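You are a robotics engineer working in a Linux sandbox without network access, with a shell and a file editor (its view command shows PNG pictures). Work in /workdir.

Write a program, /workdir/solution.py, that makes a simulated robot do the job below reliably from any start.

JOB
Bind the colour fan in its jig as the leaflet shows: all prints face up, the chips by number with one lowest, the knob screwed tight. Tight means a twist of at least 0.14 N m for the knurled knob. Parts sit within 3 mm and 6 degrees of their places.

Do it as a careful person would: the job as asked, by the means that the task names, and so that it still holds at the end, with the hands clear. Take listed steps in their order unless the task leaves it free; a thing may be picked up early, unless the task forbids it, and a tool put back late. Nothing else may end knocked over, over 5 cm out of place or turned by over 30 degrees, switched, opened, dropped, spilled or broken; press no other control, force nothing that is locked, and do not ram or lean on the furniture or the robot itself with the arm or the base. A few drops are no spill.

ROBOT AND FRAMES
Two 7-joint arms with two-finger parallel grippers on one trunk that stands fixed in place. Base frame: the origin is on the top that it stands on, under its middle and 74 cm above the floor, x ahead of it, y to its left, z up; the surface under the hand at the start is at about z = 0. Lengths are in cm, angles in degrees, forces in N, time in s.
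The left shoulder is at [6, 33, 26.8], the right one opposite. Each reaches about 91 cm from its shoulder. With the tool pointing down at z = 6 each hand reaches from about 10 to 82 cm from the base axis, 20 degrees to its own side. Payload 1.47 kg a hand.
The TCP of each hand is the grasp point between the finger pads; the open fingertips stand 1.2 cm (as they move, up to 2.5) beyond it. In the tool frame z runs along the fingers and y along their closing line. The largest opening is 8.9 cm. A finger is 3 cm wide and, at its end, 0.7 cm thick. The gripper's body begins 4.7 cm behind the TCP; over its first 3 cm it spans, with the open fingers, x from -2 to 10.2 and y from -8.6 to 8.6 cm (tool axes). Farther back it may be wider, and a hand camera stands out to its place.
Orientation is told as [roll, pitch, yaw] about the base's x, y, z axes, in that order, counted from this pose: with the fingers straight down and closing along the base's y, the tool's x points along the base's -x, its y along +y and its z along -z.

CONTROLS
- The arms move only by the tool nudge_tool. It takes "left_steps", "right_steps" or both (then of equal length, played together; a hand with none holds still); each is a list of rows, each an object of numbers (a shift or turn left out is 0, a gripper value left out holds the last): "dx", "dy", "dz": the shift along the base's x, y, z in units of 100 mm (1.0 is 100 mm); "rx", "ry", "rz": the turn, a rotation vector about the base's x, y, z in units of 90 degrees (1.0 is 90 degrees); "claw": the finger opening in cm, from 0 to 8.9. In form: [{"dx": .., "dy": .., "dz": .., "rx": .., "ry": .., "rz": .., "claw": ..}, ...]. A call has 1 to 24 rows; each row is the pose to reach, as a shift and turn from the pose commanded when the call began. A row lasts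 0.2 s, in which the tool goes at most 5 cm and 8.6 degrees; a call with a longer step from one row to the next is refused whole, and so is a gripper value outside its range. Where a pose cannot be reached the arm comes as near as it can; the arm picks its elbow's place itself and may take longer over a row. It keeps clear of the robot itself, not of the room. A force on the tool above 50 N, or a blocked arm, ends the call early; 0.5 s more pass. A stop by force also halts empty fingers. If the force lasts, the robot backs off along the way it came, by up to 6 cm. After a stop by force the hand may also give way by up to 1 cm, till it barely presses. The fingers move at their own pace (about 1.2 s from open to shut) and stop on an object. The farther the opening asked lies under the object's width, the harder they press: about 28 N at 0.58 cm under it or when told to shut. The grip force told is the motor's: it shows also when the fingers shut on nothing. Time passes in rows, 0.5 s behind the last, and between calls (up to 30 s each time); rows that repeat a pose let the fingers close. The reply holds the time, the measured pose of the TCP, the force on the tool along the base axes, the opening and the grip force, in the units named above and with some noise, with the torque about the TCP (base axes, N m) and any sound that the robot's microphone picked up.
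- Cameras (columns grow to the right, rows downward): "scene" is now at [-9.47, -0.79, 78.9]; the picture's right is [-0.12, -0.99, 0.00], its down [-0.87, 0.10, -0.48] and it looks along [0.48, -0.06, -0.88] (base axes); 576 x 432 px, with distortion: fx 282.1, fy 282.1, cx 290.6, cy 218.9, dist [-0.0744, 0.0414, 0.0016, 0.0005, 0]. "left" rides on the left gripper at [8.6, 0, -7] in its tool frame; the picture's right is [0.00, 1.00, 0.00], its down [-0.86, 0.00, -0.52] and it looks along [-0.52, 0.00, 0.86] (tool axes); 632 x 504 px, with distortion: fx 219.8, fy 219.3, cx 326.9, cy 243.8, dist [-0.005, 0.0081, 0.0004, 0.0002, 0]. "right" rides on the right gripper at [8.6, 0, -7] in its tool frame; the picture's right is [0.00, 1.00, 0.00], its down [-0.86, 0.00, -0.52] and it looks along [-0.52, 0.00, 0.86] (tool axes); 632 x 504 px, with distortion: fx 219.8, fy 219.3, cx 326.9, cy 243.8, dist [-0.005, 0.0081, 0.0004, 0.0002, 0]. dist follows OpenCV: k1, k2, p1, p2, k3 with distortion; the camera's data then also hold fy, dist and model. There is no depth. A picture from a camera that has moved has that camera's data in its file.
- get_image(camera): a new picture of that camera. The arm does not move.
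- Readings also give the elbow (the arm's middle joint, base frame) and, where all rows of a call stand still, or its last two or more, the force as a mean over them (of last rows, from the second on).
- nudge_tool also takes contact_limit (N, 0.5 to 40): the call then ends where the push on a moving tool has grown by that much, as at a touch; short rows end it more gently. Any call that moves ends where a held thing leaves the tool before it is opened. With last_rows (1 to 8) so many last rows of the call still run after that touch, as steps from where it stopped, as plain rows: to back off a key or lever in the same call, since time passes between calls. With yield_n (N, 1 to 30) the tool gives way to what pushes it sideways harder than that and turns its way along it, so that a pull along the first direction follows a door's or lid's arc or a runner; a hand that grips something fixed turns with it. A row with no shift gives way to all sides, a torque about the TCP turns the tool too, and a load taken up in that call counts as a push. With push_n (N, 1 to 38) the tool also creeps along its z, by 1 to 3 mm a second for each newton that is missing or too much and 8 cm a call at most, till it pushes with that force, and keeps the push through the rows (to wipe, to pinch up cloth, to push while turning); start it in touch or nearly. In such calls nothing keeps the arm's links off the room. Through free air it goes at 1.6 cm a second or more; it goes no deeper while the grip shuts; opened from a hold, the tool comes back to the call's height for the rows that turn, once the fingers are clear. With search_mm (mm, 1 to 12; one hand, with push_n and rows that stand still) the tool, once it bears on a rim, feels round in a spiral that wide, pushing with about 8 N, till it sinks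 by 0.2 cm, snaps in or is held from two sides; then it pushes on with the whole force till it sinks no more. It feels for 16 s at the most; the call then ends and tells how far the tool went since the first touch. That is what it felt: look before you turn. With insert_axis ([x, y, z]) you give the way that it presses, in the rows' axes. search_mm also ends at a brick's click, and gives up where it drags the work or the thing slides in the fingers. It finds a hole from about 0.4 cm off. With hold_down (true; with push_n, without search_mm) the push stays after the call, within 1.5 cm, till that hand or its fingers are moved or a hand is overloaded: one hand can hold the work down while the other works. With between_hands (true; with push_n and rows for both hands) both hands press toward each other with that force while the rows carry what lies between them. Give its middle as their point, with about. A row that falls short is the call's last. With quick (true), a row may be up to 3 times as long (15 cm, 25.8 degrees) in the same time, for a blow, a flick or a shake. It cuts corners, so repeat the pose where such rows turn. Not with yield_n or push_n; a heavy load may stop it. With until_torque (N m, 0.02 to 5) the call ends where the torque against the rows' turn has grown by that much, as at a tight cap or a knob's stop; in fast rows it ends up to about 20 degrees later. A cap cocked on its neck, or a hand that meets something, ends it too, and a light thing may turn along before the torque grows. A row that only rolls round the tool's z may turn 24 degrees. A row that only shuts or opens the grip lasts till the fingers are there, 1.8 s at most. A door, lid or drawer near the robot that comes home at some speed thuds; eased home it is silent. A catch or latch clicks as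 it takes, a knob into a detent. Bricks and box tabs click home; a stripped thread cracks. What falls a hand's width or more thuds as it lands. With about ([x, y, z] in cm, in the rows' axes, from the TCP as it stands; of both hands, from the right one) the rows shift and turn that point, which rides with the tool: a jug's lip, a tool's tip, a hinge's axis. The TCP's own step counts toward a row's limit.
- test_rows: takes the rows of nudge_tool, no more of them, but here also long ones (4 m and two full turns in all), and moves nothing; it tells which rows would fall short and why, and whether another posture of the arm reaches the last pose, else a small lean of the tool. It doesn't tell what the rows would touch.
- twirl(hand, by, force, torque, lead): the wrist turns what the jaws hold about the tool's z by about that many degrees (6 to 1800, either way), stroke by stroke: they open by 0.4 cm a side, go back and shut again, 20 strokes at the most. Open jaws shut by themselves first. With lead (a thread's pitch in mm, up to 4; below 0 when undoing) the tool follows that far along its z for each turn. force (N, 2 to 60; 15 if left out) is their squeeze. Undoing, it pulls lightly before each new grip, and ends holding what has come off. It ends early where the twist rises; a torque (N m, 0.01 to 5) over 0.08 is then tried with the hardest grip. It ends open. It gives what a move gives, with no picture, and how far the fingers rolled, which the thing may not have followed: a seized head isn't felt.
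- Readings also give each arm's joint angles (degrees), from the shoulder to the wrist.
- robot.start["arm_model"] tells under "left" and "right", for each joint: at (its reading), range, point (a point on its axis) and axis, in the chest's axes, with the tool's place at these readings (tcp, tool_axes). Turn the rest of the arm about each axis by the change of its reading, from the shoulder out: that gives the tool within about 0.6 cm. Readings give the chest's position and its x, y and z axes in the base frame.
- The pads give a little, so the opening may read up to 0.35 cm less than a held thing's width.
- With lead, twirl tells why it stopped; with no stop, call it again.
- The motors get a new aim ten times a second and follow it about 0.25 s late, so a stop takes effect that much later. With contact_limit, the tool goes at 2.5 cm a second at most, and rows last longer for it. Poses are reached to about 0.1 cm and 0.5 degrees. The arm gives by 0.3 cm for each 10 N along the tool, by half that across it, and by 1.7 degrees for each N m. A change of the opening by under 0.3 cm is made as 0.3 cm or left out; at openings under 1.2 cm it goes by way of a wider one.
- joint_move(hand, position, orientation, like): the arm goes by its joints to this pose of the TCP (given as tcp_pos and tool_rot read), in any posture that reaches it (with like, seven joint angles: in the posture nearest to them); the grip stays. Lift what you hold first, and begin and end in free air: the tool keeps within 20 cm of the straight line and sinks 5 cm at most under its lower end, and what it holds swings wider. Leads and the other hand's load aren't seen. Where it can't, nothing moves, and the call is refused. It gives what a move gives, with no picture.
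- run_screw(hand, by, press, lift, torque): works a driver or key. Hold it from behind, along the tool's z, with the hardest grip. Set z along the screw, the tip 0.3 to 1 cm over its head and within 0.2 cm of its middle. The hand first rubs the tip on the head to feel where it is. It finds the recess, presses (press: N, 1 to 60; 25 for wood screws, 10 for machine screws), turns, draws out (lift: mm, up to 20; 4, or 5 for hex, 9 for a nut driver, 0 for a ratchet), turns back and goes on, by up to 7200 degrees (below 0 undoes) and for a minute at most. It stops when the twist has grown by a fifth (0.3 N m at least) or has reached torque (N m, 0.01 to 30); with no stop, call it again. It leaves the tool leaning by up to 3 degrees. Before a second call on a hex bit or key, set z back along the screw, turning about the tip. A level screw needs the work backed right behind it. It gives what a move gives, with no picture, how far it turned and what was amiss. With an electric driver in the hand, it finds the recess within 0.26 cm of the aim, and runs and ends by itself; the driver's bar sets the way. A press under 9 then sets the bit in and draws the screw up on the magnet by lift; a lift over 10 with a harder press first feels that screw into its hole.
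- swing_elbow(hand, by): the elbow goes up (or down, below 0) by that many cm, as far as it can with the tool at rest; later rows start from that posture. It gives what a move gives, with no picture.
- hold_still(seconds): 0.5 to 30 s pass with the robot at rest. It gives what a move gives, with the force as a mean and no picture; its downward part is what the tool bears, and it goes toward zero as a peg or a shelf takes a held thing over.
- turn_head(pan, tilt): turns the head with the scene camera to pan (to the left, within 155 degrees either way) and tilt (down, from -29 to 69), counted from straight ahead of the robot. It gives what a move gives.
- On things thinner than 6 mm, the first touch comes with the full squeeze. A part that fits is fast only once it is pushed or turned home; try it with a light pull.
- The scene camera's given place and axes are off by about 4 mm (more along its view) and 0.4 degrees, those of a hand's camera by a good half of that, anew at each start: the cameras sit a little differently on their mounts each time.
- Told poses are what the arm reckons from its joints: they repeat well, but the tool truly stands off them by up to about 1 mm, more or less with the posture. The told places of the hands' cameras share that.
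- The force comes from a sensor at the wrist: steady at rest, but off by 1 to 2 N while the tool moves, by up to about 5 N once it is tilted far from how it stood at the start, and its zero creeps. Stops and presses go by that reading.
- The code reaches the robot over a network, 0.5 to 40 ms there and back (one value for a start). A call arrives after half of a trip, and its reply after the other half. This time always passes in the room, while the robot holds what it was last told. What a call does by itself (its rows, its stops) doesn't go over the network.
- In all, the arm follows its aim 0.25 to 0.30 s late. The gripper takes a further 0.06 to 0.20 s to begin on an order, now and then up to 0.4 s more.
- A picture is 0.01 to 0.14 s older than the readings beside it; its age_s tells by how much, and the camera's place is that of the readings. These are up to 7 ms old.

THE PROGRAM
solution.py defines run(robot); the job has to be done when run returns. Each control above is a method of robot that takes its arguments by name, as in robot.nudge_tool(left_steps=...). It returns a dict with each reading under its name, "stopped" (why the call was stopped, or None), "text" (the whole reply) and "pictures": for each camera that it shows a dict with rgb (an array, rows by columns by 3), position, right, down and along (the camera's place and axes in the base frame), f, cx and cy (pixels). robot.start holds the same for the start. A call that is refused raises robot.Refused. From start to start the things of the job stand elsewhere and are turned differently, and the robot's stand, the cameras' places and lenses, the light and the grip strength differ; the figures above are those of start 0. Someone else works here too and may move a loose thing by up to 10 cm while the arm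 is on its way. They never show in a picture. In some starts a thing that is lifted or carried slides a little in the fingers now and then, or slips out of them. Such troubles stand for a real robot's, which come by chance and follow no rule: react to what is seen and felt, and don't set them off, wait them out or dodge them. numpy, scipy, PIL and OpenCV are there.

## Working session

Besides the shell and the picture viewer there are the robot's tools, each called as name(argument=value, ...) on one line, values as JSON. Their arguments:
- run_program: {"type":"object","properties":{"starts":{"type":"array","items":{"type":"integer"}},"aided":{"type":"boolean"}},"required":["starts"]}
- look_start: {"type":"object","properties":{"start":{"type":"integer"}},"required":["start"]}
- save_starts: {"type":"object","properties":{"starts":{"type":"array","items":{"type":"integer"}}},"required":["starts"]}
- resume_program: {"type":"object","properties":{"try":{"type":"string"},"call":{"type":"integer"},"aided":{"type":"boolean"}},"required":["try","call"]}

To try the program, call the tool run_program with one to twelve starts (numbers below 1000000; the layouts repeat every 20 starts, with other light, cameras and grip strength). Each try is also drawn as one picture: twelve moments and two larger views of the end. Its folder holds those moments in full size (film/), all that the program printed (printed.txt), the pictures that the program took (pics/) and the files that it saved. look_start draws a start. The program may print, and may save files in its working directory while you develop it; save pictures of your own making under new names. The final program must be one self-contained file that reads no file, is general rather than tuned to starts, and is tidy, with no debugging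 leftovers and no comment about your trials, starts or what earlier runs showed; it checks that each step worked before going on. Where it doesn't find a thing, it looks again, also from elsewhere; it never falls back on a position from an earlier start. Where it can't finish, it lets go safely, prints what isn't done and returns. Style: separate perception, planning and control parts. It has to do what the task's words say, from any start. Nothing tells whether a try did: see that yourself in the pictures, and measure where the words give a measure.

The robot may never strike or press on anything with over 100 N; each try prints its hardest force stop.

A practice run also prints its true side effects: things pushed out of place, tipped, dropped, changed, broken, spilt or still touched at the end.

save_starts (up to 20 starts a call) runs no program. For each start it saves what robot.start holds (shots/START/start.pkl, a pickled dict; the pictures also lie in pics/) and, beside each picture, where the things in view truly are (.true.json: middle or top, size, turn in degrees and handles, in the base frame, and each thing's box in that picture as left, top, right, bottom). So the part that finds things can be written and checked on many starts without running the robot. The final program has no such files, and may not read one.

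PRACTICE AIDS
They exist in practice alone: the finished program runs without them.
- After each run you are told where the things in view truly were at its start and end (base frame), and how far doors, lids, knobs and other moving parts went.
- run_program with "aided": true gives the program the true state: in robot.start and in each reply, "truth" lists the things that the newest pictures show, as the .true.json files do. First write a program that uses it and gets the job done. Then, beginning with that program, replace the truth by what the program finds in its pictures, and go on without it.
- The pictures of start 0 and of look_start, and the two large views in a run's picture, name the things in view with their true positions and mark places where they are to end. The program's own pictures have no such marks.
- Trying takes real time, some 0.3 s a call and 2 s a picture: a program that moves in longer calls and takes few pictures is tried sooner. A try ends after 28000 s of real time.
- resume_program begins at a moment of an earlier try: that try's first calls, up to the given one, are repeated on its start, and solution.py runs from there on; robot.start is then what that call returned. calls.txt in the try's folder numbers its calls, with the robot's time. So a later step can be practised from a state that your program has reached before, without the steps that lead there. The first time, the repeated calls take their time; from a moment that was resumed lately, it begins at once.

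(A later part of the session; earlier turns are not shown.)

```bash
cd /workdir; cat src/00_head.py src/10_geometry.py src/20_view.py
```

```text
"""Binds the colour fan: post, back cover, chips 1 to 12, title cover, washer, knob."""

from functools import cached_property
from itertools import product

import cv2
import numpy as np
from scipy.optimize import least_squares
from scipy.spatial.transform import Rotation

# All lengths are in cm, angles in degrees.

# The gripper: openings, and how far the fingertips then stand beyond the TCP.
FINGER_ARC = ((0.0, 2.0, 3.6, 5.0, 6.0, 7.0, 8.9), (2.48, 2.53, 2.47, 2.31, 2.13, 1.9, 1.26))
PAD_WIDTH, PAD_TIP = 3.0, 2.5

# Heights of what a part can rest on.
TABLE_TOP, PLATE_TOP, RACK_TOP, WASHER_REST, RAIL_TOP = 0.0, 1.0, 1.2, 1.9, 2.0

# The jig, from the middle of its plate with x toward the guides.
POCKET_X, POCKET_FLOOR, BED_TOP, GUIDE_X, GUIDE_TOP = -4.25, 1.5, 2.0, 4.2, 6.0
STRIP_X, LEAFLET_X = -0.25, 20.5

# The parts.
STRIP_WIDTH, STRIP_HOLE_X, CHIP_THICKNESS, COVER_THICKNESS = 3.6, -4.0, 0.24, 0.3
POST_HEAD, POST_HEAD_HEIGHT, POST_WIDTH, POST_SHOULDER, POST_LENGTH = 1.6, 0.4, 0.8, 4.4, 5.5
WASHER_WIDTH, WASHER_THICKNESS, HOLE_WIDTH = 2.2, 0.4, 0.9
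KNOB_WIDTH, KNOB_HEIGHT, THREAD_PITCH_MM = 2.4, 1.35, 1.25
POST_TOP = POCKET_FLOOR + POST_LENGTH

# Heights of the TCP on its way and of the underside of what it carries; limits of the arms.
TRAVEL_HEIGHT, CARRY_HEIGHT = 14.0, 7.8
JOINT_SLACK, LEFT_LIMIT = 6.0, 51.0

# The twist (N m) that the knob is tightened with; 0.14 counts as tight.
KNOB_TWIST = 0.2

EDGE_STRENGTH = 4.0

WOOD, STEEL, PAPER, INK = (130, 104, 78), (165, 163, 163), (228, 228, 228), (45, 46, 48)
CREAM, STRIPE_GREEN, PLATE_BLUE = (232, 220, 178), (60, 102, 92), (92, 103, 112)
CHIP_COLOURS = ((205, 55, 50), (220, 118, 52), (222, 192, 48), (52, 110, 58), (46, 122, 128), (62, 82, 165),
                (76, 52, 110), (235, 155, 182), (115, 82, 58), (88, 91, 96), (166, 172, 182), (208, 212, 212))

# The numbers on the chips' labels, in cells of 0.15 cm.
NUMBERS = """
......++.... ....++++.... ....+++..... .....++++... ...++++++... .....++.....
....+##+.... ...+####+... ...+####+... ....+###+... ...#####+... ...+####+...
....###+.... ...###+##... ...##+##+... ....+###+... ...##++++... ...##++##...
....+##+.... ...##++##... ...##.+##... ....####+... ...##+...... ...##+.#+...
.....+#+.... ...##++##... .....+##+... ....#+##+... ...#####.... ...##+......
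.....+##.... ......+#+... .....+##.... ...+#+##+... ...##+##+... ...##+##+...
.....+##.... .....+##+... .....+##+... ...+#.##+... ...++.+##... ...######...
.....+##.... .....##+.... ......+#+... ...##.##+... ......+##... ...##++##...
.....+##.... ....+#+..... ...##.+##... ...##+##+... ...##.+##... ...##++##...
.....+#+.... ...+##+..... ...##.+#+... ..+######... ...##++##... ...##++##...
.....+#+.... ...#####+... ...#####+... ...+++##+... ...#####+... ...#####+...
.....+#+.... ...######... ...+###+.... ......+#+... ...+####.... ...+####+...
...++++++... .....++..... .....++..... ..++...+++.. ...+++..++.. ..++...++...
...######... ...+####+... ....####+... .+##+.####+. ..+##+.+##.. .+##..####+.
...+++###... ...##+###... ...+##+#+... +###++##+##. .+###++###.. +###++##+##.
......##+... ...##.+##... ...##+.##... ++##+##+.##. .++##+++##.. ++##++#+.##+
.....+##.... ...##++#+... ...##+.##... ..##+##+.##. ...##+.+##.. ..##++#+.##+
.....##+.... ...+####+... ...##++##... ..##+##+.##. ...##+.+##.. ..##+...+##.
.....##+.... ...#####+... ...+#####... ..##+##+.##. ...##+.+##.. ..##....##+.
....+##..... ...##.+##... ....+++##... ..##+##+.##. ...##+.+##.. ..##...+##..
....##+..... ...##.+##... .......##... ..##+##+.##. ...##+.+##.. ..##..+##...
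....##+..... ...##++##... ...+#++##... ..##+##+.##. ...##+.+##.. ..##+.##+...
...+##+..... ...#####+... ...+####+... ..##++#####. ...##+.+##.. ..##.+##+++.
...+##...... ....####.... ....####.... ..##+.+###+. ...##+.+##.. ..##.+#####+
"""


# =============================================================================
# Geometry
# =============================================================================

UP = np.array([0.0, 0.0, 1.0])
TOOL_DOWN = np.diag([-1.0, 1.0, -1.0])


def unit(v):
    v = np.asarray(v, float)
    return v / np.maximum(np.linalg.norm(v, axis=-1, keepdims=True), 1e-9)


def frame(position=(0, 0, 0), axes=None):
    """A 4 x 4 pose."""
    pose = np.eye(4)
    pose[:3, 3] = position
    if axes is not None:
        pose[:3, :3] = axes
    return pose


def spin(x=0.0, y=0.0, z=0.0):
    """The rotation matrix of a rotation vector in degrees."""
    return cv2.Rodrigues(np.radians([float(x), float(y), float(z)]))[0]


def level(x, y, z, heading=0.0):
    return frame((x, y, z), spin(z=heading))


def offset(values):
    """The pose of a shift (three values) and a rotation vector (three values)."""
    return frame(values[:3], spin(*values[3:6]))


def shifted(pose, by):
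    return frame(pose[:3, 3] + by, pose[:3, :3])


def raised(pose, height):
    return frame((pose[0, 3], pose[1, 3], height), pose[:3, :3])


def apply(pose, points):
    return np.asarray(points, float) @ pose[:3, :3].T + pose[:3, 3]


def inverse(pose):
    return frame(-pose[:3, 3] @ pose[:3, :3], pose[:3, :3].T)


def turn_between(a, b):
    """The rotation vector (degrees, base axes) that turns pose a into pose b."""
    return Rotation.from_matrix(b[:3, :3] @ a[:3, :3].T).as_rotvec(degrees=True)


def distance(a, b):
    return float(np.linalg.norm(a[:3, 3] - b[:3, 3]))


def between(a, b, share):
    return frame(a[:3, 3] + share * (b[:3, 3] - a[:3, 3]),
                 spin(*(share * turn_between(a, b))) @ a[:3, :3])


def heading(pose):
    return bearing(pose[:3, 0])


def tilt(pose):
    return float(np.degrees(np.arccos(np.clip(pose[2, 2], -1, 1))))


def bearing(vector):
    return float(np.degrees(np.arctan2(vector[1], vector[0])))


def wrapped(angle, period=360.0):
    return (angle + period / 2) % period - period / 2


def tool_axes(yaw, lean=0.0):
    """Fingers down. The camera stands toward `yaw`; with `lean` the wrist leans toward it."""
    return spin(z=yaw + 180) @ spin(y=-lean) @ TOOL_DOWN


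def box(xs, ys, zs):
    return np.array([(x, y, z) for x in xs for y in ys for z in zs], float)


def fingertip_depth(opening):
    """How far the fingertips stand beyond the TCP; they move on arcs."""
    return float(np.interp(opening, *FINGER_ARC))


# =============================================================================
# Perception: pictures, and fitting of known outlines to them
# =============================================================================

class View:
    """One picture with its camera. `mount` corrects the told pose of the camera."""

    def __init__(self, picture, mount=None):
        self.rgb = np.ascontiguousarray(picture["rgb"])
        self.pixels = self.rgb.astype(np.float32)
        u, _, vt = np.linalg.svd(np.array([picture[k] for k in ("right", "down", "along")]).T)
        self.told = frame(picture["position"], u @ vt)
        self.pose = self.told if mount is None else self.told @ mount
        self.focal = np.array([picture["f"], picture.get("fy", picture["f"])])
        self.centre = np.array([picture["cx"], picture["cy"]])
        self.lens = np.array(picture.get("dist", np.zeros(5)), float)
        self.free = np.ones(self.rgb.shape[:2], np.uint8)
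        self.brightness = float(np.median(self.pixels[:300:4, ::4]))
        self.tool = None

    def ride_on(self, tool, opening, margin=5):
        """Marks what the gripper that carries the camera hides."""
        self.tool = tool
        for corners in gripper_hulls(opening):
            self.cover(apply(tool, corners), margin)
        return self

    @property
    def eye(self):
        return self.pose[:3, 3]

    @cached_property
    def brass(self):
        """The contours of what has the colour of brass."""
        red, green, blue = np.moveaxis(cv2.GaussianBlur(self.pixels, (0, 0), 0.9) + 3, -1, 0)
        ratio, free = blue / green, self.free > 0
        mask = (ratio < 0.76 * min(np.median(ratio[free]), 0.85)) & (green > 0.45 * red) & free
        mask = cv2.morphologyEx(mask.astype(np.uint8), cv2.MORPH_OPEN, np.ones((3, 3)))
        contours = cv2.findContours(mask, cv2.RETR_EXTERNAL, cv2.CHAIN_APPROX_NONE)[0]
        return [contour[:, 0].astype(float) for contour in contours if cv2.contourArea(contour) > 25]

    def project(self, points, pose=None):
        pose = self.pose if pose is None else pose
        local = (np.asarray(points, float) - pose[:3, 3]) @ pose[:3, :3]
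        depth = np.maximum(local[..., 2], 0.2)
        x, y = np.clip(local[..., 0] / depth, -3, 3), np.clip(local[..., 1] / depth, -3, 3)
        k1, k2, p1, p2, k3 = self.lens
        r2 = np.minimum(x * x + y * y, 4.0)
        gain = 1 + r2 * (k1 + r2 * (k2 + r2 * k3))
        bent = np.stack([x * gain + 2 * p1 * x * y + p2 * (r2 + 2 * x * x),
                         y * gain + 2 * p2 * x * y + p1 * (r2 + 2 * y * y)], -1)
        return bent * self.focal + self.centre

    def ray(self, pixel):
        matrix = np.array([[self.focal[0], 0, self.centre[0]], [0, self.focal[1], self.centre[1]], [0, 0, 1]])
        x, y = cv2.undistortPoints(np.array(pixel, float).reshape(1, 1, 2), matrix, self.lens).ravel()
        return unit(self.pose[:3, :3] @ [x, y, 1.0])

    def on_plane(self, pixel, height):
        ray = self.ray(pixel)
        return self.eye + ray * (height - self.eye[2]) / min(ray[2], -0.05)

    def cover(self, corners, margin=2):
        """Marks what the convex body with these corners hides."""
        hull = cv2.convexHull(self.project(corners).round().astype(np.int32))
        cv2.fillConvexPoly(self.free, hull, 0)
        cv2.polylines(self.free, [hull], True, 0, 2 * margin)

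    def shows(self, pixels, border=3):
        rows, cols = self.free.shape
        u, v = np.moveaxis(np.round(pixels).astype(int), -1, 0)
        inside = (u >= border) & (u < cols - border) & (v >= border) & (v < rows - border)
        return inside & (self.free[np.clip(v, 0, rows - 1), np.clip(u, 0, cols - 1)] > 0)

    def sample(self, pixels, image=None):
        image = self.pixels if image is None else image
        grid = np.asarray(pixels, np.float32)
        flat = grid.reshape(-1, grid.shape[-2], 2) if grid.ndim > 2 else grid[None]
        values = cv2.remap(image, flat, None, cv2.INTER_LINEAR, borderMode=cv2.BORDER_REPLICATE)
        return values.reshape(grid.shape[:-1] + image.shape[2:])

    def colours(self, points):
        """The colours at those of the points that the picture shows."""
        pixels = self.project(points).reshape(-1, 2)
        return self.sample(pixels)[self.shows(pixels)]

    def flatten(self, pose, xs, ys):
        """The plane z = 0 of a pose as a picture (rows along x), and where it is seen."""
        x, y = np.meshgrid(xs, ys, indexing="ij")
        pixels = self.project(apply(pose, np.stack([x, y, 0 * x], -1)))
        return self.sample(pixels), self.shows(pixels)


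def gripper_hulls(opening):
    """Convex bodies (tool frame) that cover the gripper in its own camera."""
    half, tip = opening / 2, fingertip_depth(opening)
    hulls = [box((-4, 3.75), (-4.6, 4.6), (-6.4, -5.0))]
    for side in (-1, 1):
        knuckle = box((-1.5, 1.5), (side * (half + 0.2), side * (half + 2.6)), (tip - 5.4, tip - 3.3))
        pad = box((-1.5, 1.5), (side * half, side * (half + 0.7)), (tip - 3.7, tip))
        root = box((-1.5, 2.0), (side * 1.5, side * 7.5), (-7.5, -6.0))
        hulls += [pad, np.vstack([box((-1.5, 1.5), (side * (half + 0.7),), (tip,)), knuckle]),
                  np.vstack([knuckle, root])]
    return hulls


class Outline:
    """Edge points of a part with their tangents.

    `walls` is the depth of the wall beneath an edge. A point with a radius lies on the axis of a
    round piece and stands for the flank that is seen on one side of it.
    """

    def __init__(self, points, tangents, walls=0.0, radii=0.0):
        self.points = points
        self.tangents = np.broadcast_to(tangents, points.shape)
        self.walls, self.radii = (np.broadcast_to(np.asarray(v, float), len(points)) for v in (walls, radii))

    def __add__(self, other):
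        return Outline(*(np.concatenate([getattr(self, k), getattr(other, k)])
                         for k in ("points", "tangents", "walls", "radii")))

    @staticmethod
    def line(a, b, z, wall, count):
        a, b = np.array([*a, z], float), np.array([*b, z], float)
        return Outline(a + (np.arange(count)[:, None] + 1) / (count + 1) * (b - a), unit(b - a), wall)

    @staticmethod
    def rectangle(x0, x1, y0, y1, z, wall, counts):
        corners = [(x0, y0), (x1, y0), (x1, y1), (x0, y1), (x0, y0)]
        sides = [Outline.line(corners[k], corners[k + 1], z, wall, counts[k % 2]) for k in range(4)]
        return sum(sides[1:], sides[0])

    @staticmethod
    def arc(x, y, z, radius, wall, count, start=0.0, end=360.0):
        """Counterclockwise for a rim, clockwise for a hole."""
        angles = np.radians(start + (end - start) * (np.arange(count) + 0.5) / count)
        cos, sin = np.cos(angles), np.sin(angles)
        return Outline(np.stack([x + radius * cos, y + radius * sin, z + 0 * cos], -1),
                       np.sign(end - start) * np.stack([-sin, cos, 0 * cos], -1), wall)

    @staticmethod
    def flanks(z0, z1, radius, count):
        points = np.outer(np.linspace(z0, z1, count), UP)
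        return Outline(points, UP, 0, radius) + Outline(points, UP, 0, -radius)

    def seen(self, view, pose, camera=None):
        """Pixels, normals and uncertainty. An edge whose wall shows is a double, so a poor, edge."""
        points, tangents = apply(pose, self.points), self.tangents @ pose[:3, :3].T
        if self.radii.any():
            points = points + self.radii[:, None] * unit(np.cross(tangents, points - view.eye))
        pixels, ahead, foot = view.project(
            [points, points + 0.02 * tangents, points - self.walls[:, None] * pose[:3, 2]], camera)
        normals = unit(ahead - pixels)[:, ::-1] * (-1, 1)
        wall = np.maximum(np.sum((foot - pixels) * normals, -1), 0)
        blurred = 0.6 * wall * np.exp(-(wall / 4) ** 2)
        return pixels + blurred[:, None] * normals, normals, np.hypot(0.4, 0.4 * np.minimum(wall, 3.0))


def nearest_edges(view, pixels, normals, reach):
    """For each pixel the way along its normal to the clearest edge close by, and its strength.

    An edge that runs askew counts for less.
    """
    steps = np.arange(-reach - 1.5, reach + 1.6, 0.5)
    across = normals[:, ::-1] * (-1, 1)
    grid = pixels[:, None] + steps[:, None] * normals[:, None]
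    before, through, after = (view.sample(grid + k * across[:, None]) for k in (-1.2, 0, 1.2))
    profile = (before + through + after) / 3
    slope = np.linalg.norm(profile[:, 4:] + profile[:, 3:-1] - profile[:, 1:-3] - profile[:, :-4], axis=-1) / 3
    askew = np.linalg.norm(after - before, axis=-1)[:, 3:-3] / 2.4
    left, middle, right, ways = slope[:, :-2], slope[:, 1:-1], slope[:, 2:], steps[3:-3]
    strength = np.where((middle >= left) & (middle >= right), np.maximum(middle - 1.2 * askew, 0), 0)
    pick = np.arange(len(pixels)), (strength * np.exp(-0.5 * (ways / (0.7 * reach)) ** 2)).argmax(1)
    bend = np.maximum(2 * middle[pick] - left[pick] - right[pick], 1e-6)
    return ways[pick[1]] + np.clip(0.25 * (right[pick] - left[pick]) / bend, -0.25, 0.25), strength[pick]


def fit_edges(views, predict, spread, reaches=(6, 4, 2.5, 2), start=None):
    """Finds the values (near zero, by `spread`) at which predict(values, view) lies on edges.

    Returns them with the share of the visible outline that lies on an edge.
    """
    spread = np.asarray(spread, float)
    values = np.zeros(len(spread)) if start is None else np.array(start, float)
    free = np.flatnonzero(spread > 0)
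    for reach in reaches:
        misses, strengths, sigmas, slopes = [], [], [], []
        for view in views:
            pixels, normals, sigma = predict(values, view)
            keep = view.shows(pixels)
            if not keep.any():
                continue
            miss, strength = nearest_edges(view, pixels[keep], normals[keep], reach)
            moved = [predict(values + 1e-3 * np.eye(len(values))[k], view)[0] for k in free]
            slopes.append(np.sum((np.array(moved) - pixels) * normals, -1).T[keep] / 1e-3)
            misses.append(miss)
            strengths.append(strength)
            sigmas.append(sigma[keep])
        if sum(map(len, misses)) < 8:
            return values, 0.0
        miss, strength, sigma, slope = map(np.concatenate, (misses, strengths, sigmas, slopes))
        clear = strength ** 2 / (strength ** 2 + EDGE_STRENGTH ** 2)
        step = np.zeros(len(free))
        for tolerance in np.geomspace(reach, max(0.2 * reach, 0.5), 6):
            weight = clear / sigma ** 2 / (1 + ((miss - slope @ step) / tolerance) ** 2) ** 2
            step = np.linalg.solve((slope.T * weight) @ slope + np.diag(spread[free] ** -2.0),
                                   (slope.T * weight) @ miss - values[free] / spread[free] ** 2)
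        values[free] += step
    on_edge = (np.abs(miss - slope @ step) < 0.6 + sigma) & (strength > 0.5 * EDGE_STRENGTH)
    return values, float(on_edge.mean())


def fit_pose(views, outline, pose, spread, reaches=(5, 3.5, 2.5, 2), tries=1, enough=0.88, judge=None):
    """Refines a pose; `spread` tells how far it may shift and turn along its own axes.

    Further tries begin at scattered poses, until the fit is good enough. `judge` gives a factor
    on the quality of a fitted pose.
    """
    scatter = np.random.default_rng(0).normal(size=(tries, 6)) * spread
    scatter[0] = 0
    best, best_quality = pose, -1.0
    for start in scatter:
        values, quality = fit_edges(views, lambda v, view: outline.seen(view, pose @ offset(v)), spread, reaches, start)
        if judge is not None:
            quality *= judge(pose @ offset(values))
        if quality > best_quality + 0.02:
            best, best_quality = pose @ offset(values), quality
        if best_quality >= enough:
            break
    return best, best_quality


def visible_share(view, outline, pose):
    return float(view.shows(outline.seen(view, pose)[0]).mean())


class Pattern:
    """How something flat looks from above, to search pictures for it."""

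    def __init__(self, length, width, cell, ground, layers, shade=lambda colours: colours):
        """`layers` lists (shape, colour); a shape tells for x and y whether they lie in it.

        `shade` turns colours into the values that are compared.
        """
        counts = [2 * round(size / cell / 2) + 1 for size in (length, width)]
        x, y = np.meshgrid(*((np.arange(4 * n) - 2 * n + 0.5) * cell / 4 for n in counts), indexing="ij")
        image = np.full(x.shape + (3,), ground, np.float32)
        for shape, colour in layers:
            image[shape(x, y)] = colour
        self.cell, self.shade = cell, shade
        self.image = cv2.GaussianBlur(shade(cv2.resize(image, counts[::-1], interpolation=cv2.INTER_AREA)), (0, 0), 0.7)

    def search(self, view, height, headings, count):
        """The level poses at this height where the picture is most like the pattern."""
        half = int(min(1.15 * (view.eye[2] - height) + 6, 45.0) / self.cell)
        centre = view.on_plane(view.centre - (0, 50), height)[:2]
        span = np.arange(-half, half + 1) * self.cell
        flat, seen = view.flatten(level(*centre, height), span, span)
        flat[~seen] = np.median(flat[seen], 0)
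        flat = cv2.GaussianBlur(self.shade(flat), (0, 0), 0.6)
        # A fine chequer keeps faint shadows from scoring as well as real contrast.
        chequer = (np.indices(flat.shape)[:2].sum(0) % 2 * 12).astype(np.float32)
        margin = np.array(self.image.shape[:2]) // 2
        peaks = []
        for angle in headings:
            turned = cv2.warpAffine(flat, cv2.getRotationMatrix2D((half, half), -angle, 1), seen.shape)
            score = cv2.matchTemplate(turned + chequer, self.image, cv2.TM_CCOEFF_NORMED)
            for cell in np.argwhere((score == cv2.dilate(score, np.ones((9, 9)))) & (score > 0.3)):
                place = centre + spin(z=angle)[:2, :2] @ (cell + margin - half) * self.cell
                peaks.append((score[tuple(cell)], *place, angle))
        poses = []
        for _, x, y, angle in sorted(peaks, reverse=True):
            if len(poses) < count and all(np.hypot(*(pose[:2, 3] - (x, y))) > 1.5 for pose in poses):
                poses.append(level(x, y, height, angle))
        return poses


def patch(x0, x1, y0, y1):
    return lambda x, y: (x0 < x) & (x < x1) & (y0 < y) & (y < y1)


def disc(diameter, centre=0.0):
    return lambda x, y: np.hypot(x - centre, y) < diameter / 2
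```

```bash
cd /workdir; cat src/30_parts.py src/35_knob.py
```

```text
# =============================================================================
# Perception: the jig and the parts
# =============================================================================

def blueness(colours):
    """Low for wood, brass and yellow; about one for white and steel."""
    return (colours[..., 2] + 2.0) / (colours[..., 0] + 2.0)


def coolness(colours):
    """A shade that sets steel and grey paint off from wood, however they gleam."""
    return 250 * np.clip(blueness(colours), 0.55, 1.1)


def wooden_share(colours):
    red, green, blue = colours.T
    return float(np.mean((red > green) & (green > blue) & (blueness(colours) > 0.25) & (blueness(colours) < 0.93)))


def ring(radius, z=0.0, count=16):
    return Outline.arc(0, 0, z, radius, 0, count).points


def ramp(value, low, high):
    return float(np.clip((value - low) / (high - low), 0, 1))


def correlation(a, b):
    a, b = a - a.mean(), b - b.mean()
    return float((a * b).sum() / max(np.linalg.norm(a) * np.linalg.norm(b), 1e-6))


def best_of(fits):
    return max(fits, key=lambda fit: fit[1], default=(None, 0.0))


def snapped(height, rests, reach=0.4):
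    """The height of a known surface if one is close, else the height as measured."""
    rest = min(rests, key=lambda rest: abs(rest - height))
    return rest if abs(rest - height) < reach else height


class Jig:
    """Pose: on the table under the middle of the plate, x toward the guides."""

    name = "jig"
    outline = (Outline.rectangle(-7.5, 7.5, -5.5, 5.5, PLATE_TOP, 1.0, (30, 22))
               + Outline.line((3.6, -2.65), (4.85, -2.65), GUIDE_TOP, 5.0, 4)
               + Outline.line((4.85, 2.65), (3.6, 2.65), GUIDE_TOP, 5.0, 4))
    empty = (outline + Outline.line((-3.0, -1.2), (5.2, -1.2), BED_TOP, 1.0, 14)
             + Outline.line((5.2, 1.2), (-3.0, 1.2), BED_TOP, 1.0, 14)
             + Outline.line((5.22, -1.1), (5.22, 1.1), BED_TOP, 1.0, 6))
    pattern = Pattern(17.5, 13.5, 0.4, WOOD, [(patch(-7.5, 7.5, -5.5, 5.5), PLATE_BLUE)], coolness)

    def guides_shown(self, view, pose):
        """Whether yellow stands where the guides should."""
        for side in (-1, 1):
            colours = view.colours(apply(pose, box((3.7, 4.2, 4.7), side * np.array([1.8, 2.3, 2.8]), (4, 5, 6))))
            if ((blueness(colours) < 0.62) & (colours[:, 1] > 0.75 * colours[:, 0])).sum() < 4:
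                return False
        return True

    def fit(self, views, pose, doubt=0.3, tries=6):
        return fit_pose(views, self.outline, pose, (doubt, doubt, 0, 0, 0, 5 * doubt), tries=tries, enough=0.8)

    def calibrate(self, views, pose):
        """From views of the empty jig: the correction of the camera's pose, the jig's pose and the quality."""
        def predict(values, view):
            return self.empty.seen(view, pose @ level(*values[6:8], 0, values[8]), view.told @ offset(values[:6]))
        values = None
        for count in range(1, len(views) + 1):
            values, quality = fit_edges(views[:count], predict, (0.2,) * 3 + (0.3,) * 3 + (0.4, 0.4, 1.0),
                                        (9, 6, 4, 3, 2), values)
        return offset(values[:6]), pose @ level(*values[6:8], 0, values[8]), quality

    def find(self, view):
        found = []
        for guess in self.pattern.search(view, PLATE_TOP, range(0, 180, 4), 4):
            for turn in (0, 180):
                pose, quality = self.fit([view], raised(guess, 0) @ level(0, 0, 0, turn))
                if self.guides_shown(view, pose):
                    found.append((pose, quality))
        return found


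class Strip:
    """A chip or a cover. Pose: in the middle of the printed face, x away from the hole."""

    CELL = 0.15
    rests, sure, likely = (RAIL_TOP, RACK_TOP, TABLE_TOP), 0.75, 0.5
    body = (Outline.line((-4.1, -1.8), (5.1, -1.8), 0, 0.24, 16) + Outline.line((5.1, 1.8), (-4.1, 1.8), 0, 0.24, 16)
            + Outline.line((5.5, -1.4), (5.5, 1.4), 0, 0.24, 8) + Outline.line((-5.5, 0.6), (-5.5, -0.6), 0, 0.24, 3)
            + Outline.arc(-4.1, 0.4, 0, 1.4, 0.24, 6, 90, 180) + Outline.arc(-4.1, -0.4, 0, 1.4, 0.24, 6, 180, 270)
            + Outline.arc(5.1, -1.4, 0, 0.4, 0.24, 2, 270, 360) + Outline.arc(5.1, 1.4, 0, 0.4, 0.24, 2, 0, 90)
            + Outline.arc(STRIP_HOLE_X, 0, 0, HOLE_WIDTH / 2, 0.24, 12, 360, 0))
    corners = box((-5.5, 5.5), (-1.8, 1.8), (0.0,))

    def __init__(self, name, thickness, colour, layers=(), outline=body, ink=None, ink_corner=None):
        """`ink` is the print in cells, from `ink_corner` toward -x (rows) and -y (columns)."""
        def face(x, y):
            return patch(-4.1, 5.5, -1.8, 1.8)(x, y) | (np.hypot(x + 4.1, np.maximum(abs(y) - 0.4, 0)) < 1.4)
        self.name, self.thickness, self.outline, self.ink, self.ink_corner = name, thickness, outline, ink, ink_corner
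        self.pattern = Pattern(12.4, 5.0, 0.3, WOOD,
                               [(face, colour), (disc(HOLE_WIDTH, STRIP_HOLE_X), (60, 48, 36)), *layers])
        self.rivals = []

    @classmethod
    def in_order(cls):
        """Back cover, chips 1 to 12 and title cover."""
        rows = [row.split() for row in NUMBERS.split("\n") if row]
        label, stripe = (2.1, 5.1, -1.5, 1.5), (-2.65, 4.95, 0.55, 1.45)
        chips = []
        for k, colour in enumerate(CHIP_COLOURS):
            cells = [[".+#".index(cell) / 2 for cell in row[k % 6]] for row in rows[k // 6 * 12:k // 6 * 12 + 12]]
            half = 0.45 if k < 9 else 0.75
            layers = [(patch(*label), PAPER), (patch(3.15, 4.9, -half, half), (105, 105, 105))]
            outline = cls.body if min(colour) > 200 else cls.body + Outline.rectangle(*label, 0, 0, (8, 8))
            chips.append(cls(f"chip {k + 1}", CHIP_THICKNESS, colour, layers, outline,
                             np.pad(cells, ((1, 0), (2, 2))), (5.025, 1.125)))
        for chip in chips:
            chip.rivals = chips
        title = cls("title cover", COVER_THICKNESS, CREAM, [(patch(*stripe), STRIPE_GREEN)],
                    cls.body + Outline.rectangle(*stripe, 0, 0, (10, 3)),
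                    np.pad(np.ones((50, 6)), ((3, 2), (1, 4))), (5.3, 1.53))
        return [cls("back cover", COVER_THICKNESS, INK), *chips, title]

    def likeness(self, view, pose, play=0):
        """How well the face agrees with this strip's print, from 0 to 1."""
        if self.ink is None:
            return self.plainness(view, pose)
        xs, ys = (first - self.CELL * np.arange(-play, count + play)
                  for first, count in zip(self.ink_corner, self.ink.shape))
        face, seen = view.flatten(pose, xs, ys)
        if seen.mean() < 0.7:
            return 0.0
        corner, along, across = view.project(apply(pose, [(4, 0, 0), (4 + self.CELL, 0, 0), (4, self.CELL, 0)]))
        blur = [0.8 / max(np.linalg.norm(step - corner), 0.2) for step in (across, along)]
        ink = cv2.GaussianBlur(self.ink, (0, 0), sigmaX=blur[0], sigmaY=blur[1], borderType=cv2.BORDER_REPLICATE)
        windows = [np.s_[i:i + ink.shape[0], j:j + ink.shape[1]] for i, j in np.ndindex(2 * play + 1, 2 * play + 1)]
        lightness = face[..., 0] if self.rivals else 2 * face[..., 0] - 1.7 * face[..., 1]
        return max(0.0, *(correlation(ink[seen[w]], -lightness[w][seen[w]]) for w in windows))

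    @staticmethod
    def plainness(view, pose):
        """Near one for a dark, colourless face without print."""
        face, seen = view.flatten(pose, np.arange(-3.0, 5.1, 0.15), np.arange(-1.3, 1.31, 0.15))
        if seen.mean() < 0.6:
            return 0.0
        grey = face.mean(-1) / view.brightness
        printed = (grey - cv2.GaussianBlur(grey, (0, 0), 4))[seen].std()
        coloured = np.median(np.ptp(face[seen], axis=-1)) / view.brightness
        return ramp(printed, 0.12, 0.05) * ramp(coloured, 0.3, 0.15) * ramp(np.percentile(grey[seen], 20), 1.1, 0.7)

    def fit(self, views, pose, spread, tries=1):
        """The quality is low if the print is that of another strip."""
        def judge(fitted):
            return ramp(self.likeness(views[-1], fitted), 0.2, 0.85)
        pose, quality = fit_pose(views, self.outline, pose, spread, tries=tries, judge=judge)
        if self.ink is None:
            turned = fit_pose(views, self.outline, pose @ level(0, 0, 0, 180), spread, tries=tries, judge=judge)
            pose, quality = max((pose, quality), turned, key=lambda fitted: fitted[1])
        if self.rivals:
            lead = self.likeness(views[-1], pose, 1) - max(rival.likeness(views[-1], pose, 1) for rival in self.rivals)
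            quality *= ramp(lead, -0.04, -0.005)
        return pose, quality

    def find(self, view, rest):
        return [self.fit([view], guess, (0.2, 0.15, 0.15, 0, 0, 2), 3)
                for guess in self.pattern.search(view, rest + self.thickness, range(0, 360, 5), 4)]

    def refit(self, views, pose):
        pose, quality = self.fit(views, pose, (0.2, 0.15, 0.2, 1, 1.5, 2), 6)
        if tilt(pose) < 2.5:
            height = snapped(pose[2, 3] - self.thickness, self.rests) + self.thickness
            return self.fit(views, level(*pose[:2, 3], height, heading(pose)), (0.1, 0.1, 0, 0, 0, 1), 3)
        return pose, quality

    def in_hand(self, view, pose):
        fitted = self.fit([view], pose, (0.1, 0.04, 0.05, 0.5, 1, 0.4), 3)
        if fitted[1] < 0.8:
            return best_of([fitted, self.fit([view], pose, (0.6, 0.05, 0.3, 1, 6, 0.5), 24)])
        return fitted

    def seated(self, view, pose):
        return self.fit([view], pose, (0.08, 0.05, 0.08, 0.5, 1, 0.5), 4)


class SmallPart:
    """A part too small for one picture to tell its height."""

    sure, likely = 0.65, 0.45

    def survey(self, views, pose):
        """The pose by pictures from several sides, on whichever surface they agree on."""
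        fitted = self.refit(views, pose)
        if fitted[1] > 0.75:
            return fitted
        guesses = [guess for rest in self.rests for guess, quality in self.find(views[-1], rest)
                   if quality > self.likely and distance(guess, pose) < 4]
        return best_of([fitted, *(self.refit(views, guess) for guess in guesses)])

    def refit(self, views, pose):
        pose, quality = self.fit(views, pose, (0.15, 0.15, 0, 0, 0, 4), 4)
        return pose, quality * max(self.likeness(view, pose) for view in views)

    def in_hand(self, view, pose):
        return self.fit([view], pose, (0.15, 0.03, 0.05, 0.5, 2, 2), 4)

    def seated(self, view, pose):
        return self.fit([view], pose, (0.08, 0.08, 0.05, 1, 1, 2), 3)


class Washer(SmallPart):
    """Pose: in the middle of the upper face."""

    name = "washer"
    rests = WASHER_REST, RACK_TOP, TABLE_TOP
    look_height = 8.0
    outline = (Outline.arc(0, 0, 0, WASHER_WIDTH / 2, WASHER_THICKNESS, 24)
               + Outline.arc(0, 0, 0, HOLE_WIDTH / 2, WASHER_THICKNESS, 12, 360, 0))
    pattern = Pattern(3.4, 3.4, 0.15, WOOD, [(disc(WASHER_WIDTH), PAPER), (disc(HOLE_WIDTH), WOOD)])

    def likeness(self, view, pose):
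        """How clearly a white ring stands out from what is around it."""
        hole, face, around = (view.colours(apply(pose, ring(radius))) for radius in (0.2, 0.78, 1.5))
        if min(len(hole), len(face), len(around)) < 8:
            return 0.0
        brighter = np.percentile(face.min(-1), 15) / max(np.percentile(around.min(-1), 65), np.median(hole.min(-1)))
        return (ramp(brighter, 1.0, 1.4) * ramp(np.median(face.min(-1) / face.max(-1)), 0.5, 0.7)
                * ramp(wooden_share(around), 0.3, 0.6))

    def fit(self, views, pose, spread, tries=1):
        return fit_pose(views, self.outline, pose, np.r_[spread[:5], 0], (4, 3, 2, 2), tries)

    def find(self, view, rest):
        fits = [self.fit([view], guess, (0.2, 0.2, 0, 0, 0, 0))
                for guess in self.pattern.search(view, rest + WASHER_THICKNESS, [0], 6)]
        return [(pose, quality * self.likeness(view, pose)) for pose, quality in fits]


class Post(SmallPart):
    """Pose: under the middle of the head, z along the shank."""

    name = "post"
    rests = RACK_TOP, TABLE_TOP
    look_height = 11.0
    outline = (Outline.rectangle(-0.8, 0.8, -0.8, 0.8, POST_HEAD_HEIGHT, POST_HEAD_HEIGHT, (7, 7))
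               + Outline.flanks(1.2, 4.2, POST_WIDTH / 2, 5) + Outline.flanks(4.65, 5.2, 0.28, 3)
               + Outline.arc(0, 0, POST_LENGTH, 0.2, 0, 6))
    pattern = Pattern(3.2, 3.2, 0.15, WOOD, [(patch(-0.8, 0.8, -0.8, 0.8), STEEL)], coolness)

    def likeness(self, view, pose):
        """How clearly steel shows at the head and at the tip, with wood around the head."""
        head = view.colours(apply(pose, box((-0.6, 0.6), (-0.6, 0.6), (POST_HEAD_HEIGHT,))))
        tip = view.colours(apply(pose, np.outer(np.linspace(4.6, 5.4, 5), UP)))
        around = view.colours(apply(pose, ring(1.7)))
        if len(head) < 2 or len(tip) < 3 or len(around) < 6:
            return 0.0
        ground = np.percentile(blueness(around), 60)
        return (ramp(np.median(blueness(head)) / ground, 1.0, 1.2) * ramp(np.median(blueness(tip)) / ground, 1.0, 1.2)
                * ramp(wooden_share(around), 0.5, 0.8))

    def fit(self, views, pose, spread, tries=1):
        return fit_pose(views, self.outline, pose, spread, (4, 3, 2, 2), tries, enough=0.8)

    def find(self, view, rest):
        fits = [self.fit([view], raised(guess, rest), (0.15, 0.15, 0, 0, 0, 8), 3)
                for guess in self.pattern.search(view, rest + POST_HEAD_HEIGHT, range(0, 90, 15), 12)]
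        return [(pose, quality * self.likeness(view, pose)) for pose, quality in fits]


class Knob:
    """Pose: in the middle of the knob, z toward its closed top. It is told by its silhouette."""

    name = "knob"
    rests, sure, likely = (RACK_TOP, TABLE_TOP), 0.65, 0.45
    look_height = 7.5
    hull = np.vstack([ring(KNOB_WIDTH / 2 - bevel, end * (KNOB_HEIGHT / 2 - 0.14 + bevel), 28)
                      for end in (-1, 1) for bevel in (0, 0.14)])
    bearings = ring(1.0, count=32)[:, :2]

    def silhouette(self, view, pose):
        """The bearings in which the blob near a pose shows its own edge, and how far it reaches in them."""
        centre = view.project(pose[:3, 3])
        size = KNOB_WIDTH * view.focal[0] / np.linalg.norm(pose[:3, 3] - view.eye)
        near = [blob for blob in view.brass if np.linalg.norm(blob.mean(0) - centre) < size]
        blob = max(near, key=len, default=np.zeros((1, 2)))
        tips = blob[(blob @ self.bearings.T).argmax(0)]
        own = view.shows(tips + 2.5 * self.bearings) & bool(near)
        return self.bearings[own], np.sum(tips * self.bearings, -1)[own] + 0.3

    def fit(self, views, pose, spread):
        """Refines a pose; the quality is low if the silhouettes are not the knob's."""
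        silhouettes = [self.silhouette(view, pose) for view in views]
        if min(len(bearings) for bearings, _ in silhouettes) < 8:
            return pose, 0.0
        # A shift or a swelling of a whole silhouette tells less than its shape does.
        common = [np.c_[bearings, np.ones(len(bearings))] for bearings, _ in silhouettes]
        weights = [np.eye(len(modes)) - 0.8 * modes @ np.linalg.pinv(modes) for modes in common]

        def misses(values):
            points = apply(pose @ offset(np.r_[values, 0]), self.hull)
            return np.concatenate([weight @ ((view.project(points) @ bearings.T).max(0) - reach)
                                   for view, (bearings, reach), weight in zip(views, silhouettes, weights)])
        spread = np.array(spread[:5], float)
        values = least_squares(lambda v: np.r_[misses(v), 0.4 * v / spread], np.zeros(5), x_scale=spread,
                               loss="soft_l1", f_scale=0.7, max_nfev=15).x
        pixel = np.mean([np.linalg.norm(pose[:3, 3] - view.eye) / view.focal[0] for view in views])
        return pose @ offset(np.r_[values, 0]), ramp(np.abs(misses(values)).mean() * pixel, 0.12, 0.0)

    def hollowness(self, views, pose):
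        """How clearly the hole shows in the lower face (above 0) or fails to (below 0)."""
        votes = 0.0
        for view in views:
            face = self.fit([view], pose, (0.3, 0.3, 0.3, 1, 1))[0] @ frame((0, 0, -KNOB_HEIGHT / 2))
            facing = -face[:3, 2] @ unit(view.eye - face[:3, 3])
            hole, rim = (np.log(view.colours(apply(face, np.vstack([ring(radius) for radius in radii])))[:, 1] + 3)
                         for radii in ((0.12, 0.25, 0.38), (0.75,)))
            if facing > 0.3 and len(hole) > 30 and len(rim) > 10:
                darkness = np.percentile(rim, 20) - np.percentile(hole, 10) + 0.6 * hole.std()
                votes += facing * np.clip((darkness - 0.21) / 0.1, -1, 1)
        return votes

    def orient(self, views, pose):
        """The pose with the axis that the silhouettes tell, and the top at the end without a hole."""
        axes = [spin(z=bearing) @ spin(y=slope) for slope, step in ((5, 360), (45, 90), (85, 60))
                for bearing in range(0, 180 if slope > 80 else 360, step)]
        fits = [self.fit(views, frame(pose[:3, 3], axis), (0.5, 0.5, 0.5, 40, 40)) for axis in axes]
        best, quality = best_of(fits)
        ends = best, best @ frame(axes=spin(x=180))
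        return max(ends, key=lambda end: self.hollowness(views, end) + 0.2 * end[:3, 2] @ pose[:3, 2]), quality

    def find(self, view, rest):
        found = []
        for blob in view.brass:
            centre = view.on_plane(blob.mean(0), rest + KNOB_HEIGHT / 2)
            radius = np.linalg.norm(view.project(apply(frame(centre), self.hull)) - blob.mean(0), axis=-1).max()
            if 0.3 < cv2.contourArea(blob.astype(np.float32)) / (np.pi * radius ** 2) < 1.3:
                found.append(self.orient([view], frame(centre)))
        return found

    def underside(self, pose):
        return float(apply(pose, self.hull)[:, 2].min())

    def survey(self, views, pose):
        """The pose by pictures from several sides, set on the surface beneath it."""
        pose, quality = self.orient(views, pose)
        if tilt(pose) < 10:
            pose = frame(pose[:3, 3])
        return shifted(pose, UP * (snapped(self.underside(pose), self.rests) - self.underside(pose))), quality

    def refit(self, views, pose):
        return self.fit(views, pose, (0.3, 0.3, 0.01, 0.1, 0.1) if tilt(pose) < 1 else (0.1, 0.1, 0.1, 1, 1))

    def in_hand(self, view, pose):
        return self.fit([view], pose, (0.2, 0.02, 0.02, 0.1, 1))

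    def seated(self, view, pose):
        return self.fit([view], pose, (0.05, 0.05, 0.3, 0.5, 0.5))
```

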